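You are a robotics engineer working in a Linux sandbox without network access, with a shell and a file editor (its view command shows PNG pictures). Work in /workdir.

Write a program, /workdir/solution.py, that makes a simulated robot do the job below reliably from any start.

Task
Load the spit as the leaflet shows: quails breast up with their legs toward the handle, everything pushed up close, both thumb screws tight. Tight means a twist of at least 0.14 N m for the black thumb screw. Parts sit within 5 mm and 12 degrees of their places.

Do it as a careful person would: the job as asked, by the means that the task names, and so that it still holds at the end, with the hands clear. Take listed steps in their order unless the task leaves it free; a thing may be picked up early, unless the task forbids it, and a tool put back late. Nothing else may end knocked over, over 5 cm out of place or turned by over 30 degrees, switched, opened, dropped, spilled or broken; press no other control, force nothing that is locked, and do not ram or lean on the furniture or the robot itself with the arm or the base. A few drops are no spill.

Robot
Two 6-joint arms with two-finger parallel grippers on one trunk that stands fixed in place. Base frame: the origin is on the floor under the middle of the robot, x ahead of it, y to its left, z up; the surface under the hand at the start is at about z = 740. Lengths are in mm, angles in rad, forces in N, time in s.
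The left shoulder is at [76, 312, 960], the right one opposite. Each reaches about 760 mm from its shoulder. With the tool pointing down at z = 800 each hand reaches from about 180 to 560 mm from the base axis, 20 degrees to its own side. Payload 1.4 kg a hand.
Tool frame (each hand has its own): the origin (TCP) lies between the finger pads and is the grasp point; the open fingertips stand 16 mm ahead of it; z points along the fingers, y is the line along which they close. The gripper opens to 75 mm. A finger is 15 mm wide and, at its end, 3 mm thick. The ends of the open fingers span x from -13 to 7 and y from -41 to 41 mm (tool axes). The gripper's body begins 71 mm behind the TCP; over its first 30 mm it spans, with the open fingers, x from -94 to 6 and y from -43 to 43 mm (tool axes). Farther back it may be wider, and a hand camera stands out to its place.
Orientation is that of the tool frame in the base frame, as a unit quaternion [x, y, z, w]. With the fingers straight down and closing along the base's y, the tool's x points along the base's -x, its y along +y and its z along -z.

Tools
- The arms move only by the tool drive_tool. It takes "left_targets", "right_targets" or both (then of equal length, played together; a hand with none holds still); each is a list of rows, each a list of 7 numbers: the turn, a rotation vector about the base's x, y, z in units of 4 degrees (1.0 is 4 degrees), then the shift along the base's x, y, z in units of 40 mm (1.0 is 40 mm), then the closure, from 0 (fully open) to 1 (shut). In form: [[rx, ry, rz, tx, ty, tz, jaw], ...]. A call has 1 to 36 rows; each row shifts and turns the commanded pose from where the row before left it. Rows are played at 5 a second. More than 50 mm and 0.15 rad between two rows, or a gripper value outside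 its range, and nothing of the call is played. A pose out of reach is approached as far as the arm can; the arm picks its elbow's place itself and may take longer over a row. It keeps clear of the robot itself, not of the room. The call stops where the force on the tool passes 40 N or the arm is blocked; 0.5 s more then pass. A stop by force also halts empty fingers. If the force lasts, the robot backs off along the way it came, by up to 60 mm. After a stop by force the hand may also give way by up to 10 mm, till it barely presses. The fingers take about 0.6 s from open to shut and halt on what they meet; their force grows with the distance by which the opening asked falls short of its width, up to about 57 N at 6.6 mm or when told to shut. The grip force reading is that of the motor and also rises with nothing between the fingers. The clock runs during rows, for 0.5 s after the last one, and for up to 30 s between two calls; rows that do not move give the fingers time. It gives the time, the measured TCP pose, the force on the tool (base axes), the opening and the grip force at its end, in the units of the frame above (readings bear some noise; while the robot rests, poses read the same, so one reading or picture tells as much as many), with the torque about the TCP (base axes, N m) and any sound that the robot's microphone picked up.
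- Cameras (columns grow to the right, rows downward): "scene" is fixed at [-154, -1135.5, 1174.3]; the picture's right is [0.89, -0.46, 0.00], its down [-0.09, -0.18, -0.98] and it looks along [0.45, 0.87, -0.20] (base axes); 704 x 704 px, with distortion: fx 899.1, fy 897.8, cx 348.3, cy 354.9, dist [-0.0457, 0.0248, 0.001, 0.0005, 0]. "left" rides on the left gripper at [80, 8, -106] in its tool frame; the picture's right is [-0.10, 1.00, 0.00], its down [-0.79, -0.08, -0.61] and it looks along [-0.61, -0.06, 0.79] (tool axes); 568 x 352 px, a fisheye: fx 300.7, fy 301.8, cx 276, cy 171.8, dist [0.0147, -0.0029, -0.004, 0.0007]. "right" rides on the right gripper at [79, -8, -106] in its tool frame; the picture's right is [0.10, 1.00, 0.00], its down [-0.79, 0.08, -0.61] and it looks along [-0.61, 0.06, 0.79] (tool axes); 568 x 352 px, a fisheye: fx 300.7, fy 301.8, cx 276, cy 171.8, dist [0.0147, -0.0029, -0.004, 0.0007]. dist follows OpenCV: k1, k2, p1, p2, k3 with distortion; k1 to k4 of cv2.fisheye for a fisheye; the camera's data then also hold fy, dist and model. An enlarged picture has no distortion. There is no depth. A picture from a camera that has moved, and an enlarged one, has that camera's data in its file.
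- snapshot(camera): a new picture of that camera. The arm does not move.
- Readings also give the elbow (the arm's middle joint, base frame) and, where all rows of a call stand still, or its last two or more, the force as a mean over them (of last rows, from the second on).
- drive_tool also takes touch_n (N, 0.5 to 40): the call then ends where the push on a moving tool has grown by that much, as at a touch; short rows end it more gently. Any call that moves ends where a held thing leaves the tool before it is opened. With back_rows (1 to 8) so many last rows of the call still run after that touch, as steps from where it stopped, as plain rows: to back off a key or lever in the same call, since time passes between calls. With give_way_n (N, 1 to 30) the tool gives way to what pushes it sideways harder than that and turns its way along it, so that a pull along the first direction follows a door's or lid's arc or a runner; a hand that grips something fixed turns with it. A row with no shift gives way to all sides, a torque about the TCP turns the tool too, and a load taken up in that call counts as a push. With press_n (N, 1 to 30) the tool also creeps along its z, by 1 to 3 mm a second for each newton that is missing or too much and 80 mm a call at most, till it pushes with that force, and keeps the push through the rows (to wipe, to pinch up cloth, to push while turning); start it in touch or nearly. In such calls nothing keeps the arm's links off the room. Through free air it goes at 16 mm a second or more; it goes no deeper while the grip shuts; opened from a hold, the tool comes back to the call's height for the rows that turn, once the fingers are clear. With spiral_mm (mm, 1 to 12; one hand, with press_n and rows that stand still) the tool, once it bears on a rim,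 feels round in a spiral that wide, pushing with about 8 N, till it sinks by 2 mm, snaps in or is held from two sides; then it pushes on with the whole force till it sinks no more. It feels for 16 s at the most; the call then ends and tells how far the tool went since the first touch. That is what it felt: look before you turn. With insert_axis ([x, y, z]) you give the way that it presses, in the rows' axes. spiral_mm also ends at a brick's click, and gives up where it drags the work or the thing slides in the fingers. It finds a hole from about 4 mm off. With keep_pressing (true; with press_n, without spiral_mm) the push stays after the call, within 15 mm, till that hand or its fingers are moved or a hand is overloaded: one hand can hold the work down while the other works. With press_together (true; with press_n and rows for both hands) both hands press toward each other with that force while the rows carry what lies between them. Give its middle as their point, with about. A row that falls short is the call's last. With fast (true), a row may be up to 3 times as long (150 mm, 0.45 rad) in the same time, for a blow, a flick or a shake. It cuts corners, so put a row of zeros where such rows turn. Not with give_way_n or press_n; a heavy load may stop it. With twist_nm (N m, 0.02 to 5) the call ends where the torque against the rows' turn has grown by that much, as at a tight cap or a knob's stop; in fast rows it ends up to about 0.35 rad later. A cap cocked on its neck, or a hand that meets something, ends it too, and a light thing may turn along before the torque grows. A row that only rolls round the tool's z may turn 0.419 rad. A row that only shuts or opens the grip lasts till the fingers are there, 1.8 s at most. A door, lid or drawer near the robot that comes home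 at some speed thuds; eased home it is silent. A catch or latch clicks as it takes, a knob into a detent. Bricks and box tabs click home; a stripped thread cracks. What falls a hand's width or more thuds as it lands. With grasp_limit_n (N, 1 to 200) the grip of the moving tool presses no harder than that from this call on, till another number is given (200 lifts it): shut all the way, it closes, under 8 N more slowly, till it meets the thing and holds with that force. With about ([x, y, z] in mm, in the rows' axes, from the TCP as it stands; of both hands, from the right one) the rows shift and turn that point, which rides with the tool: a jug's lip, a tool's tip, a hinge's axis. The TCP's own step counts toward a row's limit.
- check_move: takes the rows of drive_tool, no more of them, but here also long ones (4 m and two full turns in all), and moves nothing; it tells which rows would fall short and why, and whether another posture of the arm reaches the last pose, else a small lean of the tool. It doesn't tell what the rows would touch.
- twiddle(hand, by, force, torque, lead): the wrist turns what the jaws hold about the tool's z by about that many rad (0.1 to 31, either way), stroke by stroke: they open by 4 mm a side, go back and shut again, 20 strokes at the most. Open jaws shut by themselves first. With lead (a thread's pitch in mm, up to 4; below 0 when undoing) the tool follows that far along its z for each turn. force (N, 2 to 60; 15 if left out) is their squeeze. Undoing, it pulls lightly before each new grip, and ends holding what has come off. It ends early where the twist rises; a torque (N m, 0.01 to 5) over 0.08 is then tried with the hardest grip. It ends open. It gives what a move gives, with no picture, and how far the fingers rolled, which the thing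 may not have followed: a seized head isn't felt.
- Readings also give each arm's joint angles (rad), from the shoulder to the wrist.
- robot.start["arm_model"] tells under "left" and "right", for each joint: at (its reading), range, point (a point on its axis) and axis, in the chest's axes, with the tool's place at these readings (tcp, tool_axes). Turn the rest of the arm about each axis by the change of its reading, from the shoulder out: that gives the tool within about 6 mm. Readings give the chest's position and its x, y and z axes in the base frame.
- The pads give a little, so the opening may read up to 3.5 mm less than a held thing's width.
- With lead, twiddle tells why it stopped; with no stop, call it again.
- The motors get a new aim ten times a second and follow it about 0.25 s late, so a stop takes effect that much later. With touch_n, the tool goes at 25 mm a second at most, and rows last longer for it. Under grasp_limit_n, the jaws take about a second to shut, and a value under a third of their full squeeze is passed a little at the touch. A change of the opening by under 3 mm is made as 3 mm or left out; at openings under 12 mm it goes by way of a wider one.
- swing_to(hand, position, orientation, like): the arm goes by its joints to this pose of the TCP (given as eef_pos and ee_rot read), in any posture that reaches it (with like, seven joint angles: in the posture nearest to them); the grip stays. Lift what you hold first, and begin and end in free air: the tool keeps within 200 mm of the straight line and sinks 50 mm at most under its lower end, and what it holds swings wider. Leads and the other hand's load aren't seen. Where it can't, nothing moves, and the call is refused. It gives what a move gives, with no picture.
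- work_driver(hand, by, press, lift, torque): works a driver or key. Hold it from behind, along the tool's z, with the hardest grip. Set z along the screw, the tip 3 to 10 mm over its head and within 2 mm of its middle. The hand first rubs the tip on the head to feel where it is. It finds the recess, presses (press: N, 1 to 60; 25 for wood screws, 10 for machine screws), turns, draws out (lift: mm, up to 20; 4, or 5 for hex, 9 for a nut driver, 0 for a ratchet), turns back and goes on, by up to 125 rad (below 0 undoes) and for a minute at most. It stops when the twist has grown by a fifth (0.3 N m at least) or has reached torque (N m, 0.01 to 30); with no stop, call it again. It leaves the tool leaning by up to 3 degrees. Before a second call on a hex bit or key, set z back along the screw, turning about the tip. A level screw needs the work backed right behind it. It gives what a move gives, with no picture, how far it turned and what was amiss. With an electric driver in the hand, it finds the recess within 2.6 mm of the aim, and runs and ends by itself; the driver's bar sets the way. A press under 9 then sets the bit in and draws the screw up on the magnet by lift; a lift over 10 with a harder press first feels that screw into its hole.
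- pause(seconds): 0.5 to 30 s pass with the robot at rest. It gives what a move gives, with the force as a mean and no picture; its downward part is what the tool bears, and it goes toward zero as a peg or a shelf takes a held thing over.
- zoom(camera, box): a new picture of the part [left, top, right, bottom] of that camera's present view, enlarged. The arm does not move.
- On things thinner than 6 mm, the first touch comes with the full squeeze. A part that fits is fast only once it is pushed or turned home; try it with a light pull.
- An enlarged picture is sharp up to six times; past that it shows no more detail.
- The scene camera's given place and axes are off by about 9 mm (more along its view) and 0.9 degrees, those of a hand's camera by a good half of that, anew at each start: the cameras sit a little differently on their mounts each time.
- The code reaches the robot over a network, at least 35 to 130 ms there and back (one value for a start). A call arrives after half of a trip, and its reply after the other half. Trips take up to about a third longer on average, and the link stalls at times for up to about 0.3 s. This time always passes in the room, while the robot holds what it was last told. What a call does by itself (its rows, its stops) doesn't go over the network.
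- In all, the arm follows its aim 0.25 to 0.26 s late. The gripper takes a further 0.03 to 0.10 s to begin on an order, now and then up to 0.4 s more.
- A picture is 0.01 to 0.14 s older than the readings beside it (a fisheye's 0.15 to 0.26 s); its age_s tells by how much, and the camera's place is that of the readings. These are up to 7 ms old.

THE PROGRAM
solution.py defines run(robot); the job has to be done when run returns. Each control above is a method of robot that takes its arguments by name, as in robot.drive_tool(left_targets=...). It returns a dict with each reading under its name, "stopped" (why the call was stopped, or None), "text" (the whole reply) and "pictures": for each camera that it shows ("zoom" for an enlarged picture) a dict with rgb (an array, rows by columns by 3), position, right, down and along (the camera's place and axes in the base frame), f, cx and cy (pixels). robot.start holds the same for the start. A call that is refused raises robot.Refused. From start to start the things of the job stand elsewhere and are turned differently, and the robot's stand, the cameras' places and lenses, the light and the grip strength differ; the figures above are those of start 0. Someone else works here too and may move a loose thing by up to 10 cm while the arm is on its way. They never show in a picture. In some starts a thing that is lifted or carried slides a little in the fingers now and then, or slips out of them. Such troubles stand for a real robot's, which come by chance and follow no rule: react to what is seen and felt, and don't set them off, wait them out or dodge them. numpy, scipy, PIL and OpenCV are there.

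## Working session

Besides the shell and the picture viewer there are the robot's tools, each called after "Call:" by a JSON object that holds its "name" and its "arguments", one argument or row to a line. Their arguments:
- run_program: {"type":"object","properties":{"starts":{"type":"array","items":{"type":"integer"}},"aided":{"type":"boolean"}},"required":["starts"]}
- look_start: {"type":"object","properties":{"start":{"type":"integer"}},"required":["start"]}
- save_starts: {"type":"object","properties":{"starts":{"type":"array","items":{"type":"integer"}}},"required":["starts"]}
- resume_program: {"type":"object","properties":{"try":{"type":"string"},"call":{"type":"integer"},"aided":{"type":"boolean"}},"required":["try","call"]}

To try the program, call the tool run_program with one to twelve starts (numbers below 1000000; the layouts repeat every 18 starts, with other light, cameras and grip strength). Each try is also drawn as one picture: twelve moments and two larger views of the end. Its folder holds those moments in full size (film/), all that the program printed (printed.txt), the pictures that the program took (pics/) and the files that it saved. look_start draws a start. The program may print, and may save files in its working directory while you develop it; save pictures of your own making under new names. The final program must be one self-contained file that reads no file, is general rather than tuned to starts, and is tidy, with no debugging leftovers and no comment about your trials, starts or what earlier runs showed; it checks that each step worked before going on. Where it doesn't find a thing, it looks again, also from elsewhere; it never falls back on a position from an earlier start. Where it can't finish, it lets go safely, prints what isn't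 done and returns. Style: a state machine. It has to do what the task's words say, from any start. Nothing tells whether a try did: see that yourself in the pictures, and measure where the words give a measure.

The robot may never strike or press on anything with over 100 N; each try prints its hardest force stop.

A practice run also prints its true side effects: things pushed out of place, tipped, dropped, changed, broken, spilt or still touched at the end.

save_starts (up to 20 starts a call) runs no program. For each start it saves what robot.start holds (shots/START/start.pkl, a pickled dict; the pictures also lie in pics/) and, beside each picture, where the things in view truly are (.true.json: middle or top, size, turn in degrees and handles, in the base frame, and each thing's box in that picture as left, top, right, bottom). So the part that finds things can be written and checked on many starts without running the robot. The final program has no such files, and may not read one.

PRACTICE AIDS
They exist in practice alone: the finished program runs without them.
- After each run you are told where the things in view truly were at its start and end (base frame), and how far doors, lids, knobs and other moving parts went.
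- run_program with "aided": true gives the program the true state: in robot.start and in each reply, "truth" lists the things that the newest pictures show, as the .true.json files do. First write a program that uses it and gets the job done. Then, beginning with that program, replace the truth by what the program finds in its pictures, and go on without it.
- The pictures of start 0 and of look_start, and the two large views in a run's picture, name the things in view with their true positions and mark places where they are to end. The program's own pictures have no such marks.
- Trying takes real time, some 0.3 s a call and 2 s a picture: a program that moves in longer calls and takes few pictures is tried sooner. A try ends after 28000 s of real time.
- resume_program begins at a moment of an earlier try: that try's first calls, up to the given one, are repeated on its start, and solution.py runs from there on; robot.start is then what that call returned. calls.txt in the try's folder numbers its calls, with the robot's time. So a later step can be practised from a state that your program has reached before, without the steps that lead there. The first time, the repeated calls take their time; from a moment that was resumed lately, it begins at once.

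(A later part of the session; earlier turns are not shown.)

```bash
cd /workdir && wc -l src/*.py && cat src/a_base.py src/b_robot.py
```

```text
   174 src/a_base.py
   366 src/b_robot.py
   153 src/c_calib.py
   162 src/d_shapes.py
   138 src/e_fit.py
   165 src/f_world.py
   149 src/g_parts.py
   146 src/h_plans.py
   139 src/i_hands.py
   268 src/j_scan.py
   262 src/k_rod.py
   130 src/l_screws.py
   280 src/m_job.py
  2532 total
"""Loads a quail spit with a two-armed robot, as the leaflet shows."""
import collections
import contextlib
import copy
import functools
import heapq
import itertools

import cv2
import numpy as np
from scipy.linalg import block_diag
from scipy.sparse.csgraph import dijkstra
from scipy.spatial.transform import Rotation

# ---------------------------------------------------------------------------
# Geometry helpers (mm, rad; poses are 4 x 4 matrices)
# ---------------------------------------------------------------------------
EX, EY, EZ = np.eye(3)
deg = np.radians


def turn(vector):
    return cv2.Rodrigues(np.asarray(vector, float))[0]


def turn_vector(matrix):
    return Rotation.from_matrix(matrix).as_rotvec()


def pose(rotation=None, position=(0, 0, 0)):
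    T = np.eye(4)
    if rotation is not None:
        T[:3, :3] = rotation
    T[:3, 3] = position
    return T


def inverse(T):
    return pose(T[:3, :3].T, -T[:3, :3].T @ T[:3, 3])


def apply(T, points):
    return np.asarray(points, float) @ T[:3, :3].T + T[:3, 3]


def shifted(T, shift):
    return pose(T[:3, :3], T[:3, 3] + shift)


def turned(T, vector, about):
    """T turned by a rotation vector about a point, both in the base frame."""
    R = turn(vector)
    return pose(R @ T[:3, :3], about + R @ (T[:3, 3] - about))


def difference(A, B):
    """Rotation vector and shift that lead from pose B to pose A."""
    return np.r_[turn_vector(A[:3, :3] @ B[:3, :3].T), A[:3, 3] - B[:3, 3]]


def between(A, B, share):
    d = difference(B, A) * share
    return pose(turn(d[:3]) @ A[:3, :3], A[:3, 3] + d[3:])


def unit(v):
    v = np.asarray(v, float)
    return v / np.maximum(np.linalg.norm(v, axis=-1, keepdims=True), 1e-12)


def norm(v):
    return np.linalg.norm(v, axis=-1)


def skew(v):
    return np.cross(np.eye(3), v[..., None, :])


def axes_from(y, z):
    """Rotation with the given z axis and its y axis as near as can be to y."""
    z = unit(z)
    x = unit(np.cross(y, z))
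    return np.c_[x, np.cross(z, x), z]


class Trouble(Exception):
    """A step did not work out."""


class Missing(Trouble):
    """A part is not where it was thought to be."""


class Dropped(Missing):
    """A part has left the fingers."""


class Stuck(Exception):
    """There is no point in trying on."""


# ---------------------------------------------------------------------------
# Arm kinematics (side: +1 left, -1 right)
# ---------------------------------------------------------------------------
JOINT_LOW = np.array([-2.583, -1.536, 0.035, -1.536, 0.035, -2.059])
JOINT_HIGH = np.array([3.019, 2.059, 3.054, 1.536, 3.107, 2.059])
UPPER_ARM, FOREARM, ELBOW_BEND, WRIST_LINK = 264.0, 252.24, 0.2402, 74.1
WRIST_TO_TCP = np.array([44.0, 0.0, 166.3])
BORNE = np.array([1.2, 1.0, 0.45, 0.95]) * (np.arange(4) >= np.array([[4], [0], [1], [2], [3], [4]]))  # kg on each joint


def shoulder(side):
    return np.array([60.0, 300.0 * side, 960.0])


def chain(q, side):
    """Tool pose, and a point on each joint's axis with that axis."""
    out = np.array([np.cos(q[0]), -side * np.sin(q[0]), 0.0])
    across = np.array([-out[1], out[0], 0.0])

    def link(angle):
        return out * np.sin(angle) + EZ * np.cos(angle)

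    pitch = q[1] + q[2] + q[3]
    p0 = shoulder(side)
    p1 = p0 + 20 * out
    p2 = p1 + UPPER_ARM * link(q[1])
    p3 = p2 + FOREARM * link(q[1] + q[2] - ELBOW_BEND)
    p4 = p3 + WRIST_LINK * link(pitch)
    swing = link(pitch - np.pi / 2)
    R = np.array([-swing, across, link(pitch)]).T
    R = turn(swing * side * (q[4] - np.pi / 2)) @ R @ turn(-side * q[5] * EZ)
    axes = np.array([-side * EZ, across, across, across, side * swing, -side * R[:, 2]])
    return pose(R, p4 + R @ WRIST_TO_TCP), np.array([p0, p1, p2, p3, p4, p4]), axes


def forward(q, side):
    return chain(q, side)[0]


def jacobian(q, side):
    """Rows: turn (rad) and shift (mm) of the tool for each joint."""
    T, points, axes = chain(q, side)
    return np.r_[axes.T, np.cross(axes, T[:3, 3] - points).T]


def solve_joints(T, side):
    """Joint angles for a tool pose, or None beyond the arm's length."""
    R = T[:3, :3]
    wrist = T[:3, 3] - R @ WRIST_TO_TCP - shoulder(side)
    heading = np.arctan2(wrist[1], wrist[0])
    out = np.array([np.cos(heading), np.sin(heading), 0.0])
    z = R[:, 2]
    pitch = np.arctan2(z @ out, z[2]) % (2 * np.pi)
    swing = EZ * np.sin(pitch) - out * np.cos(pitch)
    u = wrist @ out - 20 - WRIST_LINK * np.sin(pitch)
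    v = wrist[2] - WRIST_LINK * np.cos(pitch)
    c = (u * u + v * v - UPPER_ARM ** 2 - FOREARM ** 2) / (2 * UPPER_ARM * FOREARM)
    if abs(c) > 1:
        return None
    elbow = np.arccos(c)
    lean = np.arctan2(u, v) - np.arctan2(FOREARM * np.sin(elbow), UPPER_ARM + FOREARM * c)
    sideways = np.clip(z[1] * out[0] - z[0] * out[1], -1, 1)
    return np.array([-side * heading, lean, elbow + ELBOW_BEND, pitch - lean - elbow - ELBOW_BEND,
                     np.pi / 2 + side * np.arcsin(sideways),
                     -side * np.arctan2(swing @ R[:, 1], -swing @ R[:, 0])])


def gravity_load(q, side):
    """The torque (N m) that the arm's own weight puts on each joint."""
    T, points, axes = chain(q, side)
    centres = np.r_[(points[1:4] + points[2:5]) / 2, [points[4] + 65 * T[:3, 2]]]
    levers = (centres[:, :2] - points[:, None, :2]) * BORNE[..., None]
    return (axes[:, 1::-1] * [1, -1] * levers.sum(1)).sum(1) * 9.8e-3

# ---------------------------------------------------------------------------
# Cameras
# ---------------------------------------------------------------------------
class View:
    """A picture with the calibrated pose of its camera."""

    def __init__(self, picture, T):
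        self.rgb = picture["rgb"]
        self.T = T
        self.focal = np.array([picture["f"], picture.get("fy", picture["f"])], float)
        self.centre = np.array([picture["cx"], picture["cy"]], float)
        self.dist = picture["dist"] if picture.get("model") == "fisheye" else None
        self.size = np.array(self.rgb.shape[1::-1])
        self.blind = np.zeros(self.rgb.shape[:2], bool)
        self.screens = []

    @property
    def eye(self):
        return self.T[:3, 3]

    def scale(self, point):
        """Pixels to a millimetre at a point."""
        return self.focal[0] / norm(point - self.eye)

    def slopes(self, blur):
        """Change of log brightness over one blur width: along columns and rows, for each colour."""
        return self._slopes(2 ** (round(2 * np.log2(blur)) / 2))

    @functools.lru_cache(maxsize=10)
    def _slopes(self, blur):
        smooth = cv2.GaussianBlur(np.log(self.rgb.astype(np.float32) + 25), (0, 0), blur)
        return np.concatenate([cv2.Sobel(smooth, -1, *way, ksize=1, scale=blur / 2) for way in ((1, 0), (0, 1))], 2)

    def _fisheye(self, angle):
        return 1 + sum(k * angle ** (2 * i + 2) for i, k in enumerate(self.dist))

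    def project(self, points):
        local = (np.asarray(points, float) - self.eye) @ self.T[:3, :3]
        if self.dist is None:
            scale = 1 / np.maximum(local[..., 2], 1e-3)
        else:
            radius = np.maximum(norm(local[..., :2]), 1e-9)
            angle = np.minimum(np.arctan2(radius, local[..., 2]), 1.5)
            scale = angle * self._fisheye(angle) / radius
        return local[..., :2] * scale[..., None] * self.focal + self.centre

    def local_rays(self, pixels):
        xy = (np.asarray(pixels, float) - self.centre) / self.focal
        if self.dist is None:
            return unit(np.concatenate([xy, np.ones_like(xy[..., :1])], -1))
        radius = angle = np.maximum(norm(xy), 1e-9)
        for _ in range(5):
            angle = radius / self._fisheye(angle)
        return np.concatenate([xy * (np.sin(angle) / radius)[..., None], np.cos(angle)[..., None]], -1)

    def rays(self, pixels):
        return self.local_rays(pixels) @ self.T[:3, :3].T

    def on_level(self, pixels, z):
        rays = self.rays(pixels)
        return self.eye + rays * ((z - self.eye[2]) / np.minimum(rays[..., 2], -1e-3))[..., None]

    def cover(self, things, above=0.0, border=1.2):
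        """Marks the part of the picture that things take up as blind, but for pieces that are not above a height."""
        mask = self.blind.astype(np.uint8)
        for thing in things:
            for corners in thing.shape.pieces:
                corners = apply(thing.T, corners)
                if ((corners - self.eye) @ self.T[:3, 2]).min() > 10 and corners[:, 2].max() > above:
                    hull = cv2.convexHull(np.clip(self.project(corners), -9000, 9000).astype(np.int32))
                    cv2.fillConvexPoly(mask, hull, 1)
                    cv2.polylines(mask, [hull], True, 1, 1 + int(2 * border * self.scale(thing.place)))
        self.blind = mask > 0

    def shows(self, pixels, border=2):
        """Which pixels lie in the picture and are not hidden by the hand."""
        inside = ((pixels >= border) & (pixels < self.size - 1 - border)).all(-1)
        index = np.where(inside[..., None], np.rint(pixels), 0).astype(int)
        return inside & ~self.blind[index[..., 1], index[..., 0]]


def camera_pose(picture):
    axes = np.array([picture["right"], picture["down"], picture["along"]], float).T
    return pose(Rotation.from_matrix(axes).as_matrix(), picture["position"])


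# ---------------------------------------------------------------------------
# Arms: soft joints with friction and backlash, driven through Cartesian rows
# ---------------------------------------------------------------------------
FRICTION_LAG = np.array([[0.008, 0.021, 0.018, 0.023, 0.015, 0.015], [-0.008, -0.041, -0.018, -0.023, -0.015, -0.015]])
BACKLASH = deg([0.19, 0.07, 0.0, 0.04, 0.09, 0.08])
STIFFNESS = np.array([75.0, 75.0, 75.0, 10.0, 10.0, 10.0])
GIVE = deg([0.0, 0.07, 0.045, 0.5, 0.55, 0.0])
FULL_OPENING = 75.0


class Arm:
    """One arm. Its poses and joint angles are the true ones, after calibration."""

    def __init__(self, robot, name, side):
        self.robot, self.name, self.side = robot, name, side
        self.motors = np.delete(robot.start["arm_model"][name]["at"], 2)
        self.command = forward(self.motors, side)
        self.aim = self.motors.copy()
        self.wide_picture = robot.start["pictures"][name]
        self.nominal_mount = inverse(self.command) @ camera_pose(self.wide_picture)
        self.set_calibration(np.zeros(19))
        self.play = np.zeros(6)
        self.lag = FRICTION_LAG.copy()
        self.way, self.taut, self.strain = np.zeros(6), np.zeros(6), np.zeros(6)
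        self.opening = self.width = FULL_OPENING
        self.torque = np.zeros(3)
        self.stopped, self.in_step, self.rested = None, True, False
        self.held, self.grasp, self.held_width, self.unladen_lag = None, None, 0.0, self.lag.copy()

    def set_calibration(self, values):
        """Six joint offsets, the camera's mount, the shoulder's pose and the amount of backlash."""
        self.calibration, self.offsets, self.slack = values, values[:6], 1 + values[18]
        self.mount = self.nominal_mount @ pose(turn(values[6:9]), values[9:12])
        self.base = shifted(turned(np.eye(4), values[12:15], shoulder(self.side)), values[15:18])

    def joints_for(self, motors, play):
        q = motors + self.offsets + play * self.slack
        return q + GIVE * gravity_load(q, self.side)

    def motors_for(self, q):
        return q - self.offsets - GIVE * gravity_load(q - GIVE * gravity_load(q, self.side), self.side)

    def tool_at(self, q):
        return self.base @ forward(q, self.side)

    @property
    def q(self):
        return self.joints_for(self.motors, self.play)

    @property
    def tool(self):
        return self.tool_at(self.q)

    @property
    def held_pose(self):
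        return self.tool @ inverse(self.grasp)

    def reach(self, T, margin=0.07):
        """Joint angles for a tool pose, or None if a joint would be near its end."""
        q = solve_joints(inverse(self.base) @ T, self.side)
        if q is None or q[2] < ELBOW_BEND + 0.22 + 2 * margin:
            return None
        motors = q - self.offsets
        return q if min((motors - JOINT_LOW).min(), (JOINT_HIGH - motors).min()) > margin else None

    # -- readings
    def read(self, reply):
        motors = np.delete(reply[self.name + "_joint angles"], 2)
        self.play = np.clip(self.play - (motors - self.motors), -BACKLASH, BACKLASH)
        self.motors = motors
        self.width, self.torque = reply[self.name + "_width"], np.array(reply[self.name + "_torque"])
        self.stopped, self.rested = reply["stopped"], False

    def rest(self):
        """The joints creep on for a moment after a move, and pictures lag."""
        if not self.rested:
            self.read(self.robot.pause(seconds=0.5))
            self.rested = True

    def lose_aim(self, reason):
        """After a stop the robot aims at where the arm stands; that is known only roughly until the next swing."""
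        self.stopped, self.in_step = reason, False
        self.aim, self.taut, self.strain = self.motors.copy(), np.zeros(6), np.zeros(6)
        self.command = forward(self.aim, self.side)

    def regain_aim(self):
        """Gives the robot an absolute aim, so that its rows count from a known pose again."""
        self.aim, self.taut = np.clip(self.motors, JOINT_LOW + 0.03, JOINT_HIGH - 0.03), np.zeros(6)
        self.command = forward(self.aim, self.side)
        try:
            self.read(self.robot.swing_to(hand=self.name, position=self.command[:3, 3].tolist(),
                                          orientation=Rotation.from_matrix(self.command[:3, :3]).as_quat().tolist(),
                                          like=np.insert(self.aim, 2, 0).tolist()))
            self.in_step = True
        except self.robot.Refused:
            pass

    def snapshot(self):
        self.rest()
        return self._view(self.robot.snapshot(camera=self.name)["pictures"][self.name])

    def zoom(self, point, size):
        """Enlarged picture of about so many mm round a point."""
        self.rest()
        wide = View(self.wide_picture, self.tool @ self.mount)
        half = np.clip(wide.focal[0] * size / 2 / norm(point - wide.eye), 40, wide.size[1] / 2 - 1)
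        middle = np.clip(wide.project(point), half, wide.size - half - 0.01)
        box = [float(v) for v in np.r_[middle - half, middle + half]]
        return self._view(self.robot.zoom(camera=self.name, box=box)["pictures"]["zoom"])

    def _view(self, picture):
        view = View(picture, self.tool @ self.mount)
        view.cover(hand_at(self.tool, self.width))
        return view

    # -- rows
    def aims_along(self, path, load=None):
        """Motor aims that make the joints follow a path in spite of their friction and backlash.

        load is the torque (N m) and force (N) that the tool is to exert by the end of the path."""
        aims = []
        previous = start = self.q
        lead = self.aim - self.strain - self.motors - self.play * self.slack
        first_strain, self.strain = self.strain, np.zeros(6)
        if load is not None:
            self.strain = jacobian(path[-1], self.side).T @ (load * [1, 1, 1, 1e-3, 1e-3, 1e-3]) / STIFFNESS
        for i, q in enumerate(path):
            moves = np.abs(q - previous) > 0.0011
            self.way = np.where(moves, np.sign(q - previous), self.way)
            self.taut = np.where((self.way == self.taut) & (np.abs(q - start) < 0.15), self.taut, 0)
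            lag = np.where(self.way > 0, self.lag[0], self.lag[1]) - 0.003 * self.way * (self.taut == 0)
            lead = np.where(moves, lag + self.way * BACKLASH * self.slack, lead)
            previous = np.where(moves, q, previous)
            strain = first_strain + (self.strain - first_strain) * (i + 1) / len(path)
            aims.append(self.motors_for(previous) + lead + strain)
        return aims

    def rows_to(self, aims, openings):
        """Rows of drive_tool that lead through the motor aims."""
        rows = []
        for aim, opening in zip(aims, openings):
            aim = np.clip(aim, JOINT_LOW + 0.01, JOINT_HIGH - 0.01)
            aim[2] = max(aim[2], ELBOW_BEND + 0.12)
            size = difference(forward(aim, self.side), self.command)
            count = int(max(norm(size[:3]) / 0.135, norm(size[3:]) / 45)) + 1
            for share in np.arange(1, count + 1) / count:
                T = forward(self.aim + (aim - self.aim) * share, self.side)
                step = difference(T, self.command)
                closure = float(np.clip(1 - opening / FULL_OPENING, 0, 1))
                rows.append([*map(float, step[:3] / deg(4)), *map(float, step[3:] / 40), closure])
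                self.command = T
            self.aim, self.opening = aim, opening
        return rows

    def learn_lag(self, before):
        """Notes how far each joint stays behind its aim after a move in free air."""
        lead, step = self.aim - self.motors, self.motors - before
        for j in np.flatnonzero(self.way):
            side = 0 if self.way[j] > 0 else 1
            if step[j] * self.way[j] > 0.001:
                self.lag[side, j], self.taut[j] = lead[j], self.way[j]
            elif (lead[j] - self.lag[side, j]) * self.way[j] > -0.002:
                self.lag[side, j], self.taut[j] = lead[j] + 0.0005 * self.way[j], self.way[j]
        self.lag = np.clip(self.lag, FRICTION_LAG - 0.025, FRICTION_LAG + 0.025)

    # -- paths
    def joint_path(self, goal, start=None):
        start = self.q if start is None else start
        marks = [forward(start + (goal - start) * s, self.side) for s in np.linspace(0, 1, 5)]
        steps = np.array([difference(b, a) for a, b in zip(marks, marks[1:])])
        rows = max(norm(steps[:, :3]).sum() / 0.12, norm(steps[:, 3:]).sum() / 39, np.abs(goal - start).max() / 0.15)
        return [start + (goal - start) * s for s in eased(rows)]

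    def straight_path(self, goal, step=12.0, start=None):
        start = self.tool if start is None else start
        d = difference(goal, start)
        rows = max(norm(d[3:]) / step, norm(d[:3]) * 200 / step)
        path = [self.reach(between(start, goal, s), 0.02) for s in eased(rows)]
        if any(q is None for q in path):
            raise Trouble("a straight move leaves the reach of the %s arm" % self.name)
        return path

    # -- moves
    def follow(self, path, load=None, opening=None, **options):
        opening = self.opening if opening is None else opening
        before = self.motors
        aims = self.aims_along(path, load)
        drive({self: self.rows_to(aims + aims[-1:], itertools.repeat(opening))}, **options)
        if load is None and not self.stopped:
            self.learn_lag(before)
        if self.held and self.stopped:
            self.read(self.robot.pause(seconds=1.0) | {"stopped": self.stopped})
        if self.held and self.width < 0.6 * self.held_width:
            thing, self.held = self.held, None
            thing.put(self.held_pose)
            raise Dropped("the %s has slipped out of the %s hand" % (thing.name, self.name))

    def settle(self, goal, tolerance=1.0, tries=6, loose=()):
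        """Works the tool onto a pose, moving as few joints as will do, since each one sticks and slips.

        Along the directions in loose the place matters little. Returns the miss that is left."""
        weights = np.diag([90.0, 90.0, 90.0, 1.0, 1.0, 1.0])
        for direction in loose:
            weights[3:, 3:] -= 0.75 * np.outer(direction, direction)
        for attempt in range(tries + 1):
            miss = weights @ difference(goal, self.tool)
            if norm(miss) < tolerance or attempt == tries:
                return norm(miss)
            effects = weights @ jacobian(self.q, self.side)
            options = []
            for chosen in itertools.product((0, 1), repeat=6):
                step = np.linalg.lstsq(effects * chosen, miss, rcond=1e-6)[0]
                scatter = np.where(np.sign(step) == self.taut, 0.0018, 0.003) + np.maximum(0.004 - np.abs(step), 0)
                options.append((norm(miss - effects @ step) ** 2 + ((effects * chosen * scatter) ** 2).sum(), step))
            self.follow([self.q + min(options[1:], key=lambda option: option[0])[1]])

    def glide(self, goal, step=12.0, **options):
        self.follow(self.straight_path(goal, step), **options)

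    def slide(self, start, direction, distance, limit, step=10.0, free=0.0):
        """Moves the tool along a line from the pose start, pushing with at most limit N. Returns how far it got.

        Up to the distance free nothing is expected in the way."""
        force, stuck = 0.0, False
        done = (self.tool[:3, 3] - start[:3, 3]) @ direction
        while done < distance - 1.2:
            ahead = min(done + (3 if stuck else np.clip(free - done, step, 70)), distance)
            self.follow(self.straight_path(shifted(start, ahead * direction), np.clip((ahead - done) / 3, 5, 20)),
                        load=np.r_[0, 0, 0, force * direction])
            before, done = done, (self.tool[:3, 3] - start[:3, 3]) @ direction
            stuck = done - before < 0.3 * (ahead - before)
            if not self.in_step:
                self.regain_aim()
                break
            if stuck and force >= limit:
                break
            force = np.clip(force + (0.5 * limit if stuck else 0.15 * (ahead - done)), 0, limit)
        if force > 1:
            self.follow([self.q], load=np.zeros(6))
        return done

    def relax(self):
        """Takes the strain out of the joints, so that the hand stays put when it lets go."""
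        self.strain, self.taut = np.zeros(6), np.zeros(6)
        drive({self: self.rows_to([self.motors + np.clip(self.lag.mean(0), -0.008, 0.008)], [self.opening])})

    def withdraw(self, shift):
        """Moves the tool by as much of a shift as the arm can reach."""
        for share in np.linspace(1, 0.1, 10):
            if self.reach(shifted(self.tool, share * shift), 0.03) is not None:
                return self.glide(shifted(self.tool, share * shift), 8)

    def set_fingers(self, opening, **options):
        drive({self: self.rows_to([self.aim], [opening])}, **options)


def eased(rows):
    """Shares of a way, one for each row, that start and end gently."""
    count = int(np.ceil(rows)) + (2 if rows > 2 else 0)
    speed = np.minimum(1, np.minimum(np.arange(1, count + 1), np.arange(count, 0, -1) - 0.4) / 2.2)
    return np.cumsum(speed) / speed.sum() if count > 1 else np.ones(1)


def drive(rows_of, **options):
    """Plays rows for one arm or both."""
    count = max(map(len, rows_of.values()))
    padded = {arm: rows + [[0.0] * 6 + rows[-1][6:]] * (count - len(rows)) for arm, rows in rows_of.items()}
    robot = next(iter(rows_of)).robot
    for first in range(0, count, 36):
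        reply = robot.drive_tool(**{arm.name + "_targets": rows[first:first + 36] for arm, rows in padded.items()},
                                 **options)
        for arm in rows_of:
            arm.read(reply)
        if reply["stopped"] or any("out of reach" in key for key in reply):
            for arm in rows_of:
                arm.lose_aim(reply["stopped"] or "out of reach")
            break
    return reply
```

```bash
cd /workdir && cat src/c_calib.py src/d_shapes.py
```

```text
# ---------------------------------------------------------------------------
# Self-calibration: bundle adjustment of the hand cameras' pictures
# ---------------------------------------------------------------------------
CALIBRATION_SPREAD = np.r_[deg([1.5, 1.0, 1.0, 3.0, 3.0, 3.0]), deg([0.5, 0.5, 0.5]), 4.0, 4.0, 9.0,
                           deg([0.4, 0.4, 0.4]), 2.5, 2.5, 2.5, 0.3]
POSE_SLACK = np.r_[deg([0.1, 0.1, 0.1]), 0.5, 0.5, 0.5]


def hand_in_picture(views):
    """Mask of the dark hand, which stays put while the rest of the picture changes."""
    brightest = np.percentile([view.rgb.max(2) for view in views], 80, axis=0)
    level = 0.62 * np.median(brightest[:100])
    return cv2.dilate((brightest < level).astype(np.uint8), np.ones((21, 21), np.uint8)) > 0


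def feature_tracks(views):
    """Features matched over the views: for each sighting its view, its track and its ray."""
    sift = cv2.SIFT_create(1200, contrastThreshold=0.012)
    rays, marks = [], []
    for view in views:
        keys, descriptors = sift.detectAndCompute(cv2.cvtColor(view.rgb, cv2.COLOR_RGB2GRAY),
                                                  (~view.blind).astype(np.uint8))
        rays.append(view.local_rays(np.array([key.pt for key in keys]) - 0.25))
        marks.append(np.sqrt(descriptors / descriptors.sum(1, keepdims=True)))
    parent = {}

    def root(key):
        while parent.setdefault(key, key) != key:
            key = parent[key]
        return key

    for i, j in itertools.combinations(range(len(views)), 2):
        likeness = marks[i] @ marks[j].T
        a, b = np.arange(len(likeness)), likeness.argmax(1)
        best, mutual = likeness[a, b], likeness.argmax(0)[b] == a
        likeness[a, b] = 0
        normals = unit(np.cross(rays[i] @ views[i].T[:3, :3].T, views[i].eye - views[j].eye))
        off_plane = np.abs((normals * (rays[j][b] @ views[j].T[:3, :3].T)).sum(1))
        keep = mutual & (1 - best < 0.64 * (1 - likeness.max(1))) & (off_plane < 0.22)
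        a, b = a[keep], b[keep]
        if len(a) < 12:
            continue
        _, good = cv2.findEssentialMat(rays[i][a, :2] / rays[i][a, 2:], rays[j][b, :2] / rays[j][b, 2:],
                                       np.eye(3), cv2.RANSAC, 0.999, 0.004)
        if good is not None and good.sum() >= 12:
            for x, y in zip(a[good.ravel() > 0], b[good.ravel() > 0]):
                parent[root((i, x))] = root((j, y))
    groups = {}
    for key in list(parent):
        groups.setdefault(root(key), []).append(key)
    tracks = [g for g in groups.values() if len(g) >= 3 and len({i for i, _ in g}) == len(g)]
    sightings = [(i, n, rays[i][k]) for n, track in enumerate(tracks) for i, k in track]
    if len(tracks) < 100:
        raise Trouble("too few features to calibrate the arms")
    return tuple(np.array(column) for column in zip(*sightings))


def summed(index, values, count):
    total = np.zeros((count,) + values.shape[1:])
    np.add.at(total, index, values)
    return total


def calibrate(arms, shots):
    """Fits the arms' calibration to shots (arm, motors, play, view) and corrects the views' poses."""
    views = [shot[3] for shot in shots]
    cam, track, rays = feature_tracks(views)
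    cams, tracks, size = len(views), track.max() + 1, len(CALIBRATION_SPREAD)

    def predicted(shot, nudge=0.0):
        arm, motors, play, _ = shot
        arm = copy.copy(arm)
        arm.set_calibration(arm.calibration + nudge)
        return arm.tool_at(arm.joints_for(motors, play)) @ arm.mount

    def sight_lines():
        T = np.array([view.T for view in views])[cam]
        return T[:, :3, 3], np.einsum("nij,nj->ni", T[:, :3, :3], rays)

    eyes, lines = sight_lines()
    across = np.eye(3) - lines[:, :, None] * lines[:, None, :]
    points = np.linalg.solve(summed(track, across, tracks) + 1e-9 * np.eye(3),
                             summed(track, across @ eyes[..., None], tracks))[..., 0]
    for scale in np.repeat([0.06, 0.02, 0.008, 0.003, 0.0015], 4):
        eyes, lines = sight_lines()
        distance = norm(points[track] - eyes)
        toward = (points[track] - eyes) / distance[:, None]
        error = (toward - lines)[..., None]
        weight = (1 / (0.7 * scale * (1 + (norm(error[..., 0]) / scale) ** 2)) ** 2)[:, None, None]
        by_point = (np.eye(3) - toward[:, :, None] * toward[:, None, :]) / distance[:, None, None]
        by_cam = np.concatenate([skew(lines), -by_point], 2)
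        point_t, cam_t = weight * by_point.transpose(0, 2, 1), weight * by_cam.transpose(0, 2, 1)
        point_inverse = np.linalg.inv(summed(track, point_t @ by_point, tracks) + 1e-4 * np.eye(3))
        point_slope = summed(track, point_t @ error, tracks)
        mixed = np.zeros((tracks, cams, 6, 3))
        mixed[track, cam] = cam_t @ by_point
        mixed = mixed.reshape(tracks, cams * 6, 3)
        reduced = mixed @ point_inverse
        cam_matrix = block_diag(*summed(cam, cam_t @ by_cam, cams)) - np.tensordot(reduced, mixed, ([0, 2], [0, 2]))
        cam_slope = summed(cam, cam_t @ error, cams).ravel() - (reduced @ point_slope).sum(0).ravel()

        tie = np.zeros((cams * 6, cams * 6 + size * len(arms)))
        tie[:, :cams * 6] = np.eye(cams * 6)
        gap = np.zeros(cams * 6)
        for i, shot in enumerate(shots):
            T = predicted(shot)
            gap[6 * i:6 * i + 6] = difference(views[i].T, T)
            for k, nudge in enumerate(np.diag(CALIBRATION_SPREAD * 1e-3)):
                change = difference(predicted(shot, nudge), T) / nudge[k]
                tie[6 * i:6 * i + 6, cams * 6 + size * arms.index(shot[0]) + k] = -change
        slack = np.tile(POSE_SLACK, cams)
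        tie_weight = 1 / slack ** 2 / (1 + (gap / slack / (2500 * scale)) ** 2)
        prior = np.tile(CALIBRATION_SPREAD ** -2, len(arms))
        step = -np.linalg.solve(
            block_diag(cam_matrix, np.diag(prior)) + tie.T @ (tie_weight[:, None] * tie),
            np.r_[cam_slope, prior * np.concatenate([arm.calibration for arm in arms])] + tie.T @ (tie_weight * gap))
        points -= (point_inverse @ (point_slope + (step[:cams * 6] @ mixed)[..., None]))[..., 0]
        for view, change in zip(views, step[:cams * 6].reshape(-1, 6)):
            view.T = pose(turn(change[:3]) @ view.T[:3, :3], view.eye + change[3:])
        for arm, change in zip(arms, step[cams * 6:].reshape(-1, size)):
            arm.set_calibration(arm.calibration + change)
    return gap.reshape(-1, 6), np.bincount(cam[norm(error[..., 0]) < 0.004], minlength=cams)


SURVEY_JOINTS = np.array([
    (-0.8, 0.0, 2.1, 0.8, 1.1, 1.7), (-0.35, 0.3, 1.85, 0.3, 1.3, 0.6), (-0.35, 0.55, 1.4, 1.0, 1.05, 0.8),
    (-0.2, 0.6, 1.4, 1.0, 1.0, 1.7), (-0.1, -0.1, 2.15, 0.35, 1.2, 0.5), (-0.2, -0.05, 1.9, 0.8, 1.15, -0.2),
    (0.1, 0.8, 0.9, 1.2, 1.1, -0.5), (-0.4, 0.8, 0.9, 1.4, 1.7, -1.7), (0.0, 0.2, 1.7, 0.7, 1.7, -0.7),
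    (0.0, 0.6, 1.4, 1.0, 2.1, -1.7), (0.4, 0.5, 1.5, 0.8, 2.0, -1.4), (0.6, -0.1, 2.1, 1.0, 1.7, -1.4),
    (0.65, 0.1, 2.0, 0.75, 2.3, -0.2), (0.4, 0.7, 1.1, 1.4, 1.9, -0.3), (0.35, 0.5, 1.1, 1.3, 1.9, 0.9),
    (0.35, -0.3, 2.35, 0.45, 2.1, 0.8), (-0.1, 0.1, 1.7, 1.35, 1.6, 0.1)])


def survey(arms):
    """Both hands look over the table from many postures; returns the shots."""
    def shoot(arm):
        view = arm.snapshot()
        return arm, arm.motors, arm.play, view

    shots = [shoot(arm) for arm in arms]
    for q in SURVEY_JOINTS:
        paths = {arm: arm.joint_path(q) for arm in arms}
        drive({arm: arm.rows_to(arm.aims_along(path + path[-1:]), itertools.repeat(FULL_OPENING))
               for arm, path in paths.items()})
        shots += [shoot(arm) for arm in arms]
    for arm in arms:
        views = [shot[3] for shot in shots if shot[0] is arm]
        blind = hand_in_picture(views)
        for view in views:
            view.blind = blind
    return shots


# ---------------------------------------------------------------------------
# Shapes: stacks of convex slices, used for seeing things and for keeping clear of them
# ---------------------------------------------------------------------------
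def square(x, half_y, half_z, y=0.0, z=0.0):
    """A rectangular ring across the x axis."""
    return np.array([(x, y + a * half_y, z + b * half_z) for a, b in ((1, 1), (-1, 1), (-1, -1), (1, -1))], float)


def lathe(profile, sides=20, y=0.0):
    """Rings round the x axis from pairs of place and radius."""
    angles = (np.arange(sides) + 0.5) * 2 * np.pi / sides
    return np.array([np.c_[np.full(sides, x), y + r * np.cos(angles), r * np.sin(angles)] for x, r in profile])


def upright(rings):
    """Rings round the x axis, stood up so that they run round the z axis."""
    return np.asarray(rings)[..., [1, 2, 0]]


def block(low, high):
    middle, half = (np.array(high) + low) / 2, (np.array(high) - low) / 2
    return np.array([square(x, half[1], half[2], middle[1], middle[2]) for x in (low[0], high[0])])


class Shape:
    """Solids, each a stack of rings, and marks, each a ring on a face with that face's normal."""

    def __init__(self, solids, marks=(), spacing=2.5):
        self.slices, self.pieces, edges = [], [], []
        for rings in map(np.asarray, solids):
            middles = rings.mean(1)
            along = unit(np.cross(rings[0, 1] - rings[0, 0], rings[0, 2] - rings[0, 1]))
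            along *= np.sign(along @ (middles[-1] - middles[0]))
            ahead = np.roll(rings, -1, 1)
            faces = unit(np.cross(ahead[1:] - rings[:-1], rings[1:] - ahead[:-1]))
            faces *= np.sign(((rings[1:] - middles[1:, None]) * faces).sum(-1))[..., None]
            caps = np.tile(along, (1, rings.shape[1], 1))
            layers = np.concatenate([-caps, faces, caps])
            edges += zip(*(a.reshape(-1, 3) for a in (rings, ahead, layers[:-1], layers[1:])))
            edges += zip(*(a.reshape(-1, 3) for a in (rings[:-1], rings[1:], faces, np.roll(faces, 1, 1))))
            for k, sides in enumerate(faces):
                normals = np.r_[sides, [-along, along]]
                self.pieces.append(rings[k:k + 2].reshape(-1, 3))
                self.slices.append((normals, (normals * np.r_[rings[k], middles[k:k + 2]]).sum(1)))
        for ring, normal in marks:
            edges += [(a, b, normal, normal) for a, b in zip(ring, np.roll(ring, -1, 0))]
        start, end, one, other = (np.array(column, float) for column in zip(*edges))
        counts = np.ceil(norm(end - start) / spacing).astype(int)
        index = np.repeat(np.arange(len(counts)), counts)
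        shares = np.concatenate([(np.arange(n) + 0.5) / n for n in counts])
        self.points = start[index] + (end - start)[index] * shares[:, None]
        self.tangents, self.faces = unit(end - start)[index], np.array([one[index], other[index]])
        bend = self.faces.prod(0).sum(1)
        self.sharp = (bend < 0.8) | (bend > 0.99999)
        self.corners = np.unique(np.r_[start, end], axis=0)
        self.hull = np.r_[self.corners, self.points[self.sharp]]
        self.low, self.high = self.corners.min(0), self.corners.max(0)

    def clearance(self, points, enough):
        """About how far the nearest point lies outside the shape, if that is less than enough."""
        near = points[((points > self.low - enough) & (points < self.high + enough)).all(1)]
        if not len(near):
            return enough
        return min(enough, *((near @ normals.T - levels).max(1).min() for normals, levels in self.slices))

    def hides(self, points, eye, grow=-0.3):
        """Which points lie behind the shape, as seen from eye."""
        hidden = np.zeros(len(points), bool)
        for normals, levels in self.slices:
            outside, rate = points @ normals.T - levels - grow, (eye - points) @ normals.T
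            crossing = -outside / np.where(np.abs(rate) < 1e-9, 1e-9, rate)
            hidden |= np.where(rate < 0, crossing, 0).max(1, initial=0) < np.where(rate >= 0, crossing, 1).min(1)
        return hidden

    def outline(self, eye):
        """The edge points that show from eye, and their tangents."""
        front = (self.faces * (eye - self.points)).sum(-1) > 0
        index = np.flatnonzero((front[0] != front[1]) | (self.sharp & front[0]))
        index = index[~self.hides(self.points[index], eye)]
        return self.points[index], self.tangents[index]


class Fleshy(Shape):
    """A rough solid whose outline is that of chains of balls (x, y, z, radius), mirrored in y."""

    def __init__(self, solids, chains):
        super().__init__(solids, spacing=6)
        balls = np.concatenate([np.linspace(a, b, int(norm(np.subtract(a, b)) / 2.5) + 2)
                                for chain in chains for a, b in zip(chain, chain[1:])])
        self.balls = np.unique(np.r_[balls, balls * [1, -1, 1, 1]], axis=0)

    def outline(self, eye):
        centres, radii = self.balls[:, :3], self.balls[:, 3]
        sight = unit(centres - eye)
        counts = (radii * 3).astype(int)
        ball = np.repeat(np.arange(len(radii)), counts)
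        angles = np.concatenate([np.arange(n) * 2 * np.pi / n for n in counts])[:, None]
        sideways = unit(np.cross(sight, EX + 0.3 * EY))
        outward = sideways[ball] * np.cos(angles) + np.cross(sight, sideways)[ball] * np.sin(angles)
        points = centres[ball] + outward * radii[ball, None]
        rays, limits = unit(points - eye), np.sqrt(1 - ((radii - 0.12) / norm(centres - eye)) ** 2)
        free = np.arange(len(points))
        for some in (slice(None, None, 6), slice(None)):
            free = free[~(rays[free] @ sight[some].T > limits[some]).any(1)]
        return points[free], np.cross(outward, sight[ball])[free]


def tine(start, end, y):
    return lathe([(start, 1.5), (end - np.sign(end) * 7, 1.5), (end, 0.5)], 8, y)


def hole_rims(half_length, half):
    return [(square(half_length, half, half), EX), (square(-half_length, half, half), -EX)]


def finger(side):
    return Shape([upright([square(z, (6.5 - back) / 2, thick / 2, (6.5 + back) / 2, side * thick / 2)
                           for z, back, thick in ((16, -5, 3), (-11, -32, 8), (-33, -65, 15), (-44, -94, 21),
                                                  (-75, -94, 24))])], spacing=5)


# Parts: x runs along the hole (for a screw: toward its tip) and z is up.
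BEARING = Shape([lathe([(-11.8, 16), (-6, 16), (-4, 13.5), (4, 13.5), (6, 16), (11.8, 16)], 24)], hole_rims(11.8, 6.5))
END_FORK = Shape([block((-11, -14, -11), (11, 14, 11)), upright(lathe([(11, 7), (21, 7)])),
                  tine(11, 46, 10.5), tine(11, 46, -10.5)],
                 hole_rims(11, 7) + [(upright(lathe([(21, 3.25)], 10))[0], EZ)])
DOUBLE_FORK = Shape([block((-7, -14, -11), (7, 14, 11))] +
                    [tine(7 * way, 42 * way, y) for way in (1, -1) for y in (10.5, -10.5)], hole_rims(7, 7))
SCREW = Shape([lathe([(-7, 12.3), (7, 12.3)], 24), lathe([(7, 5.5), (25, 5.5)], 16), lathe([(25, 2.5), (34, 2.5)], 10)])
HANDLE = Shape([lathe([(-50, 14.4), (-34, 14.4)], 8), lathe([(-34, 14.1), (45, 14.1), (50, 11)], 8)],
               [(square(-50, 6.5, 6.5), -EX)], spacing=4)
QUAIL = Fleshy([lathe([(-47, 19), (-35, 27), (22, 27), (47, 13)], 10) + 5.5 * EZ], [
    [(-34.7, 13.0, 4.9, 8.9), (-23.9, 5.9, 1.0, 18.5), (25.3, 2.2, -6.2, 12.1)],                             # flank
    [(-36.4, 9.9, 19.0, 8.8), (-24.8, 7.6, 20.4, 12.1), (-8.6, 9.6, 19.7, 9.5)],                             # breast
    [(6.1, 17.3, 15.2, 10.1), (26.8, 14.2, 16.2, 6.4), (38.7, 9.5, 11.7, 3.8), (43.5, 7.6, 10.0, 4.4)],      # leg
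    [(4.7, 12.3, -5.4, 13.4), (16.3, 11.1, -4.1, 13.6)],                                                     # thigh
    [(-21.7, 23.4, -3.1, 3.0), (-13.0, 25.0, -6.1, 3.9), (-39.3, 21.3, -14.1, 3.4)],                         # wing
    [(-42.1, 4.4, -10.9, 4.9), (-42.1, 0.0, -10.9, 4.9)],                                                    # neck
    [(29.7, 0.0, -8.8, 9.2), (41.5, 0.0, -9.8, 3.8)]])                                                       # tail

# Furniture. The stand's origin is the middle of its collar's face; x runs along the rod.
ROD_HEIGHT, ROD_LENGTH, POINT_LENGTH = 80.0, 448.0, 15.0
STAND = Shape([block((-89, -49.5, -ROD_HEIGHT), (0, 49.5, -70)), block((-73.5, -20.5, -70), (-14, 20.5, 21.5)),
               lathe([(-14, 13), (0, 13)]), upright(lathe([(37, 18), (49, 18)], 9)) - [44, 0, 0],
               block((-125, -4, -4), (-73.5, 4, 4))], spacing=5)
COLLAR = Shape([block((-40, -20.5, -60), (-14, 20.5, 21.5)), lathe([(-14, 13), (0, 13)]), block((0, -4, -4), (50, 4, 4))])
ROD = Shape([[square(0, 4, 4), square(ROD_LENGTH - POINT_LENGTH, 4, 4), square(ROD_LENGTH, 1, 1)]], spacing=4)
ROD_END = Shape([[square(-60, 4, 4), square(-POINT_LENGTH, 4, 4), square(0, 1, 1)]], spacing=2)
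HOLDER = Shape([block((-55, -25, -9), (55, 25, 9))], spacing=6)
TRAY = Shape([block((-200, -57.5, -7), (200, 57.5, -3))] +
             [block((-200, y - 2, -3), (200, y + 2, 7)) for y in (-55.5, 55.5)] +
             [block((x - 2, -57.5, -3), (x + 2, 57.5, 7)) for x in (-198, 198)], spacing=10)
LEAFLET = Shape([[np.array([(x, 0, 0), (x, 192, 0), (x, 192, 264), (x, 136, 264)], float) for x in (-210, 210)]],
                spacing=15)

# The robot: its base in the base frame, its hand in the tool frame.
ROBOT_BASE = Shape([block((-200, -465, 600), (160, 465, 862)), block((-200, -70, 862), (60, 70, 1400))] +
                   [block((-10, y - 65, 862), (125, y + 65, 1000)) for y in (-300, 300)], spacing=25)
FINGERS = {1: finger(1), -1: finger(-1)}
PALM = Shape([block((-94, -43, -101), (7, 43, -71)), upright(lathe([(-200, 32), (-101, 32)], 8)) - [44, 0, 0],
              block((-20, -12, -122), (75, 12, -108)), block((66, -24, -130), (102, 24, -94))], spacing=10)
```

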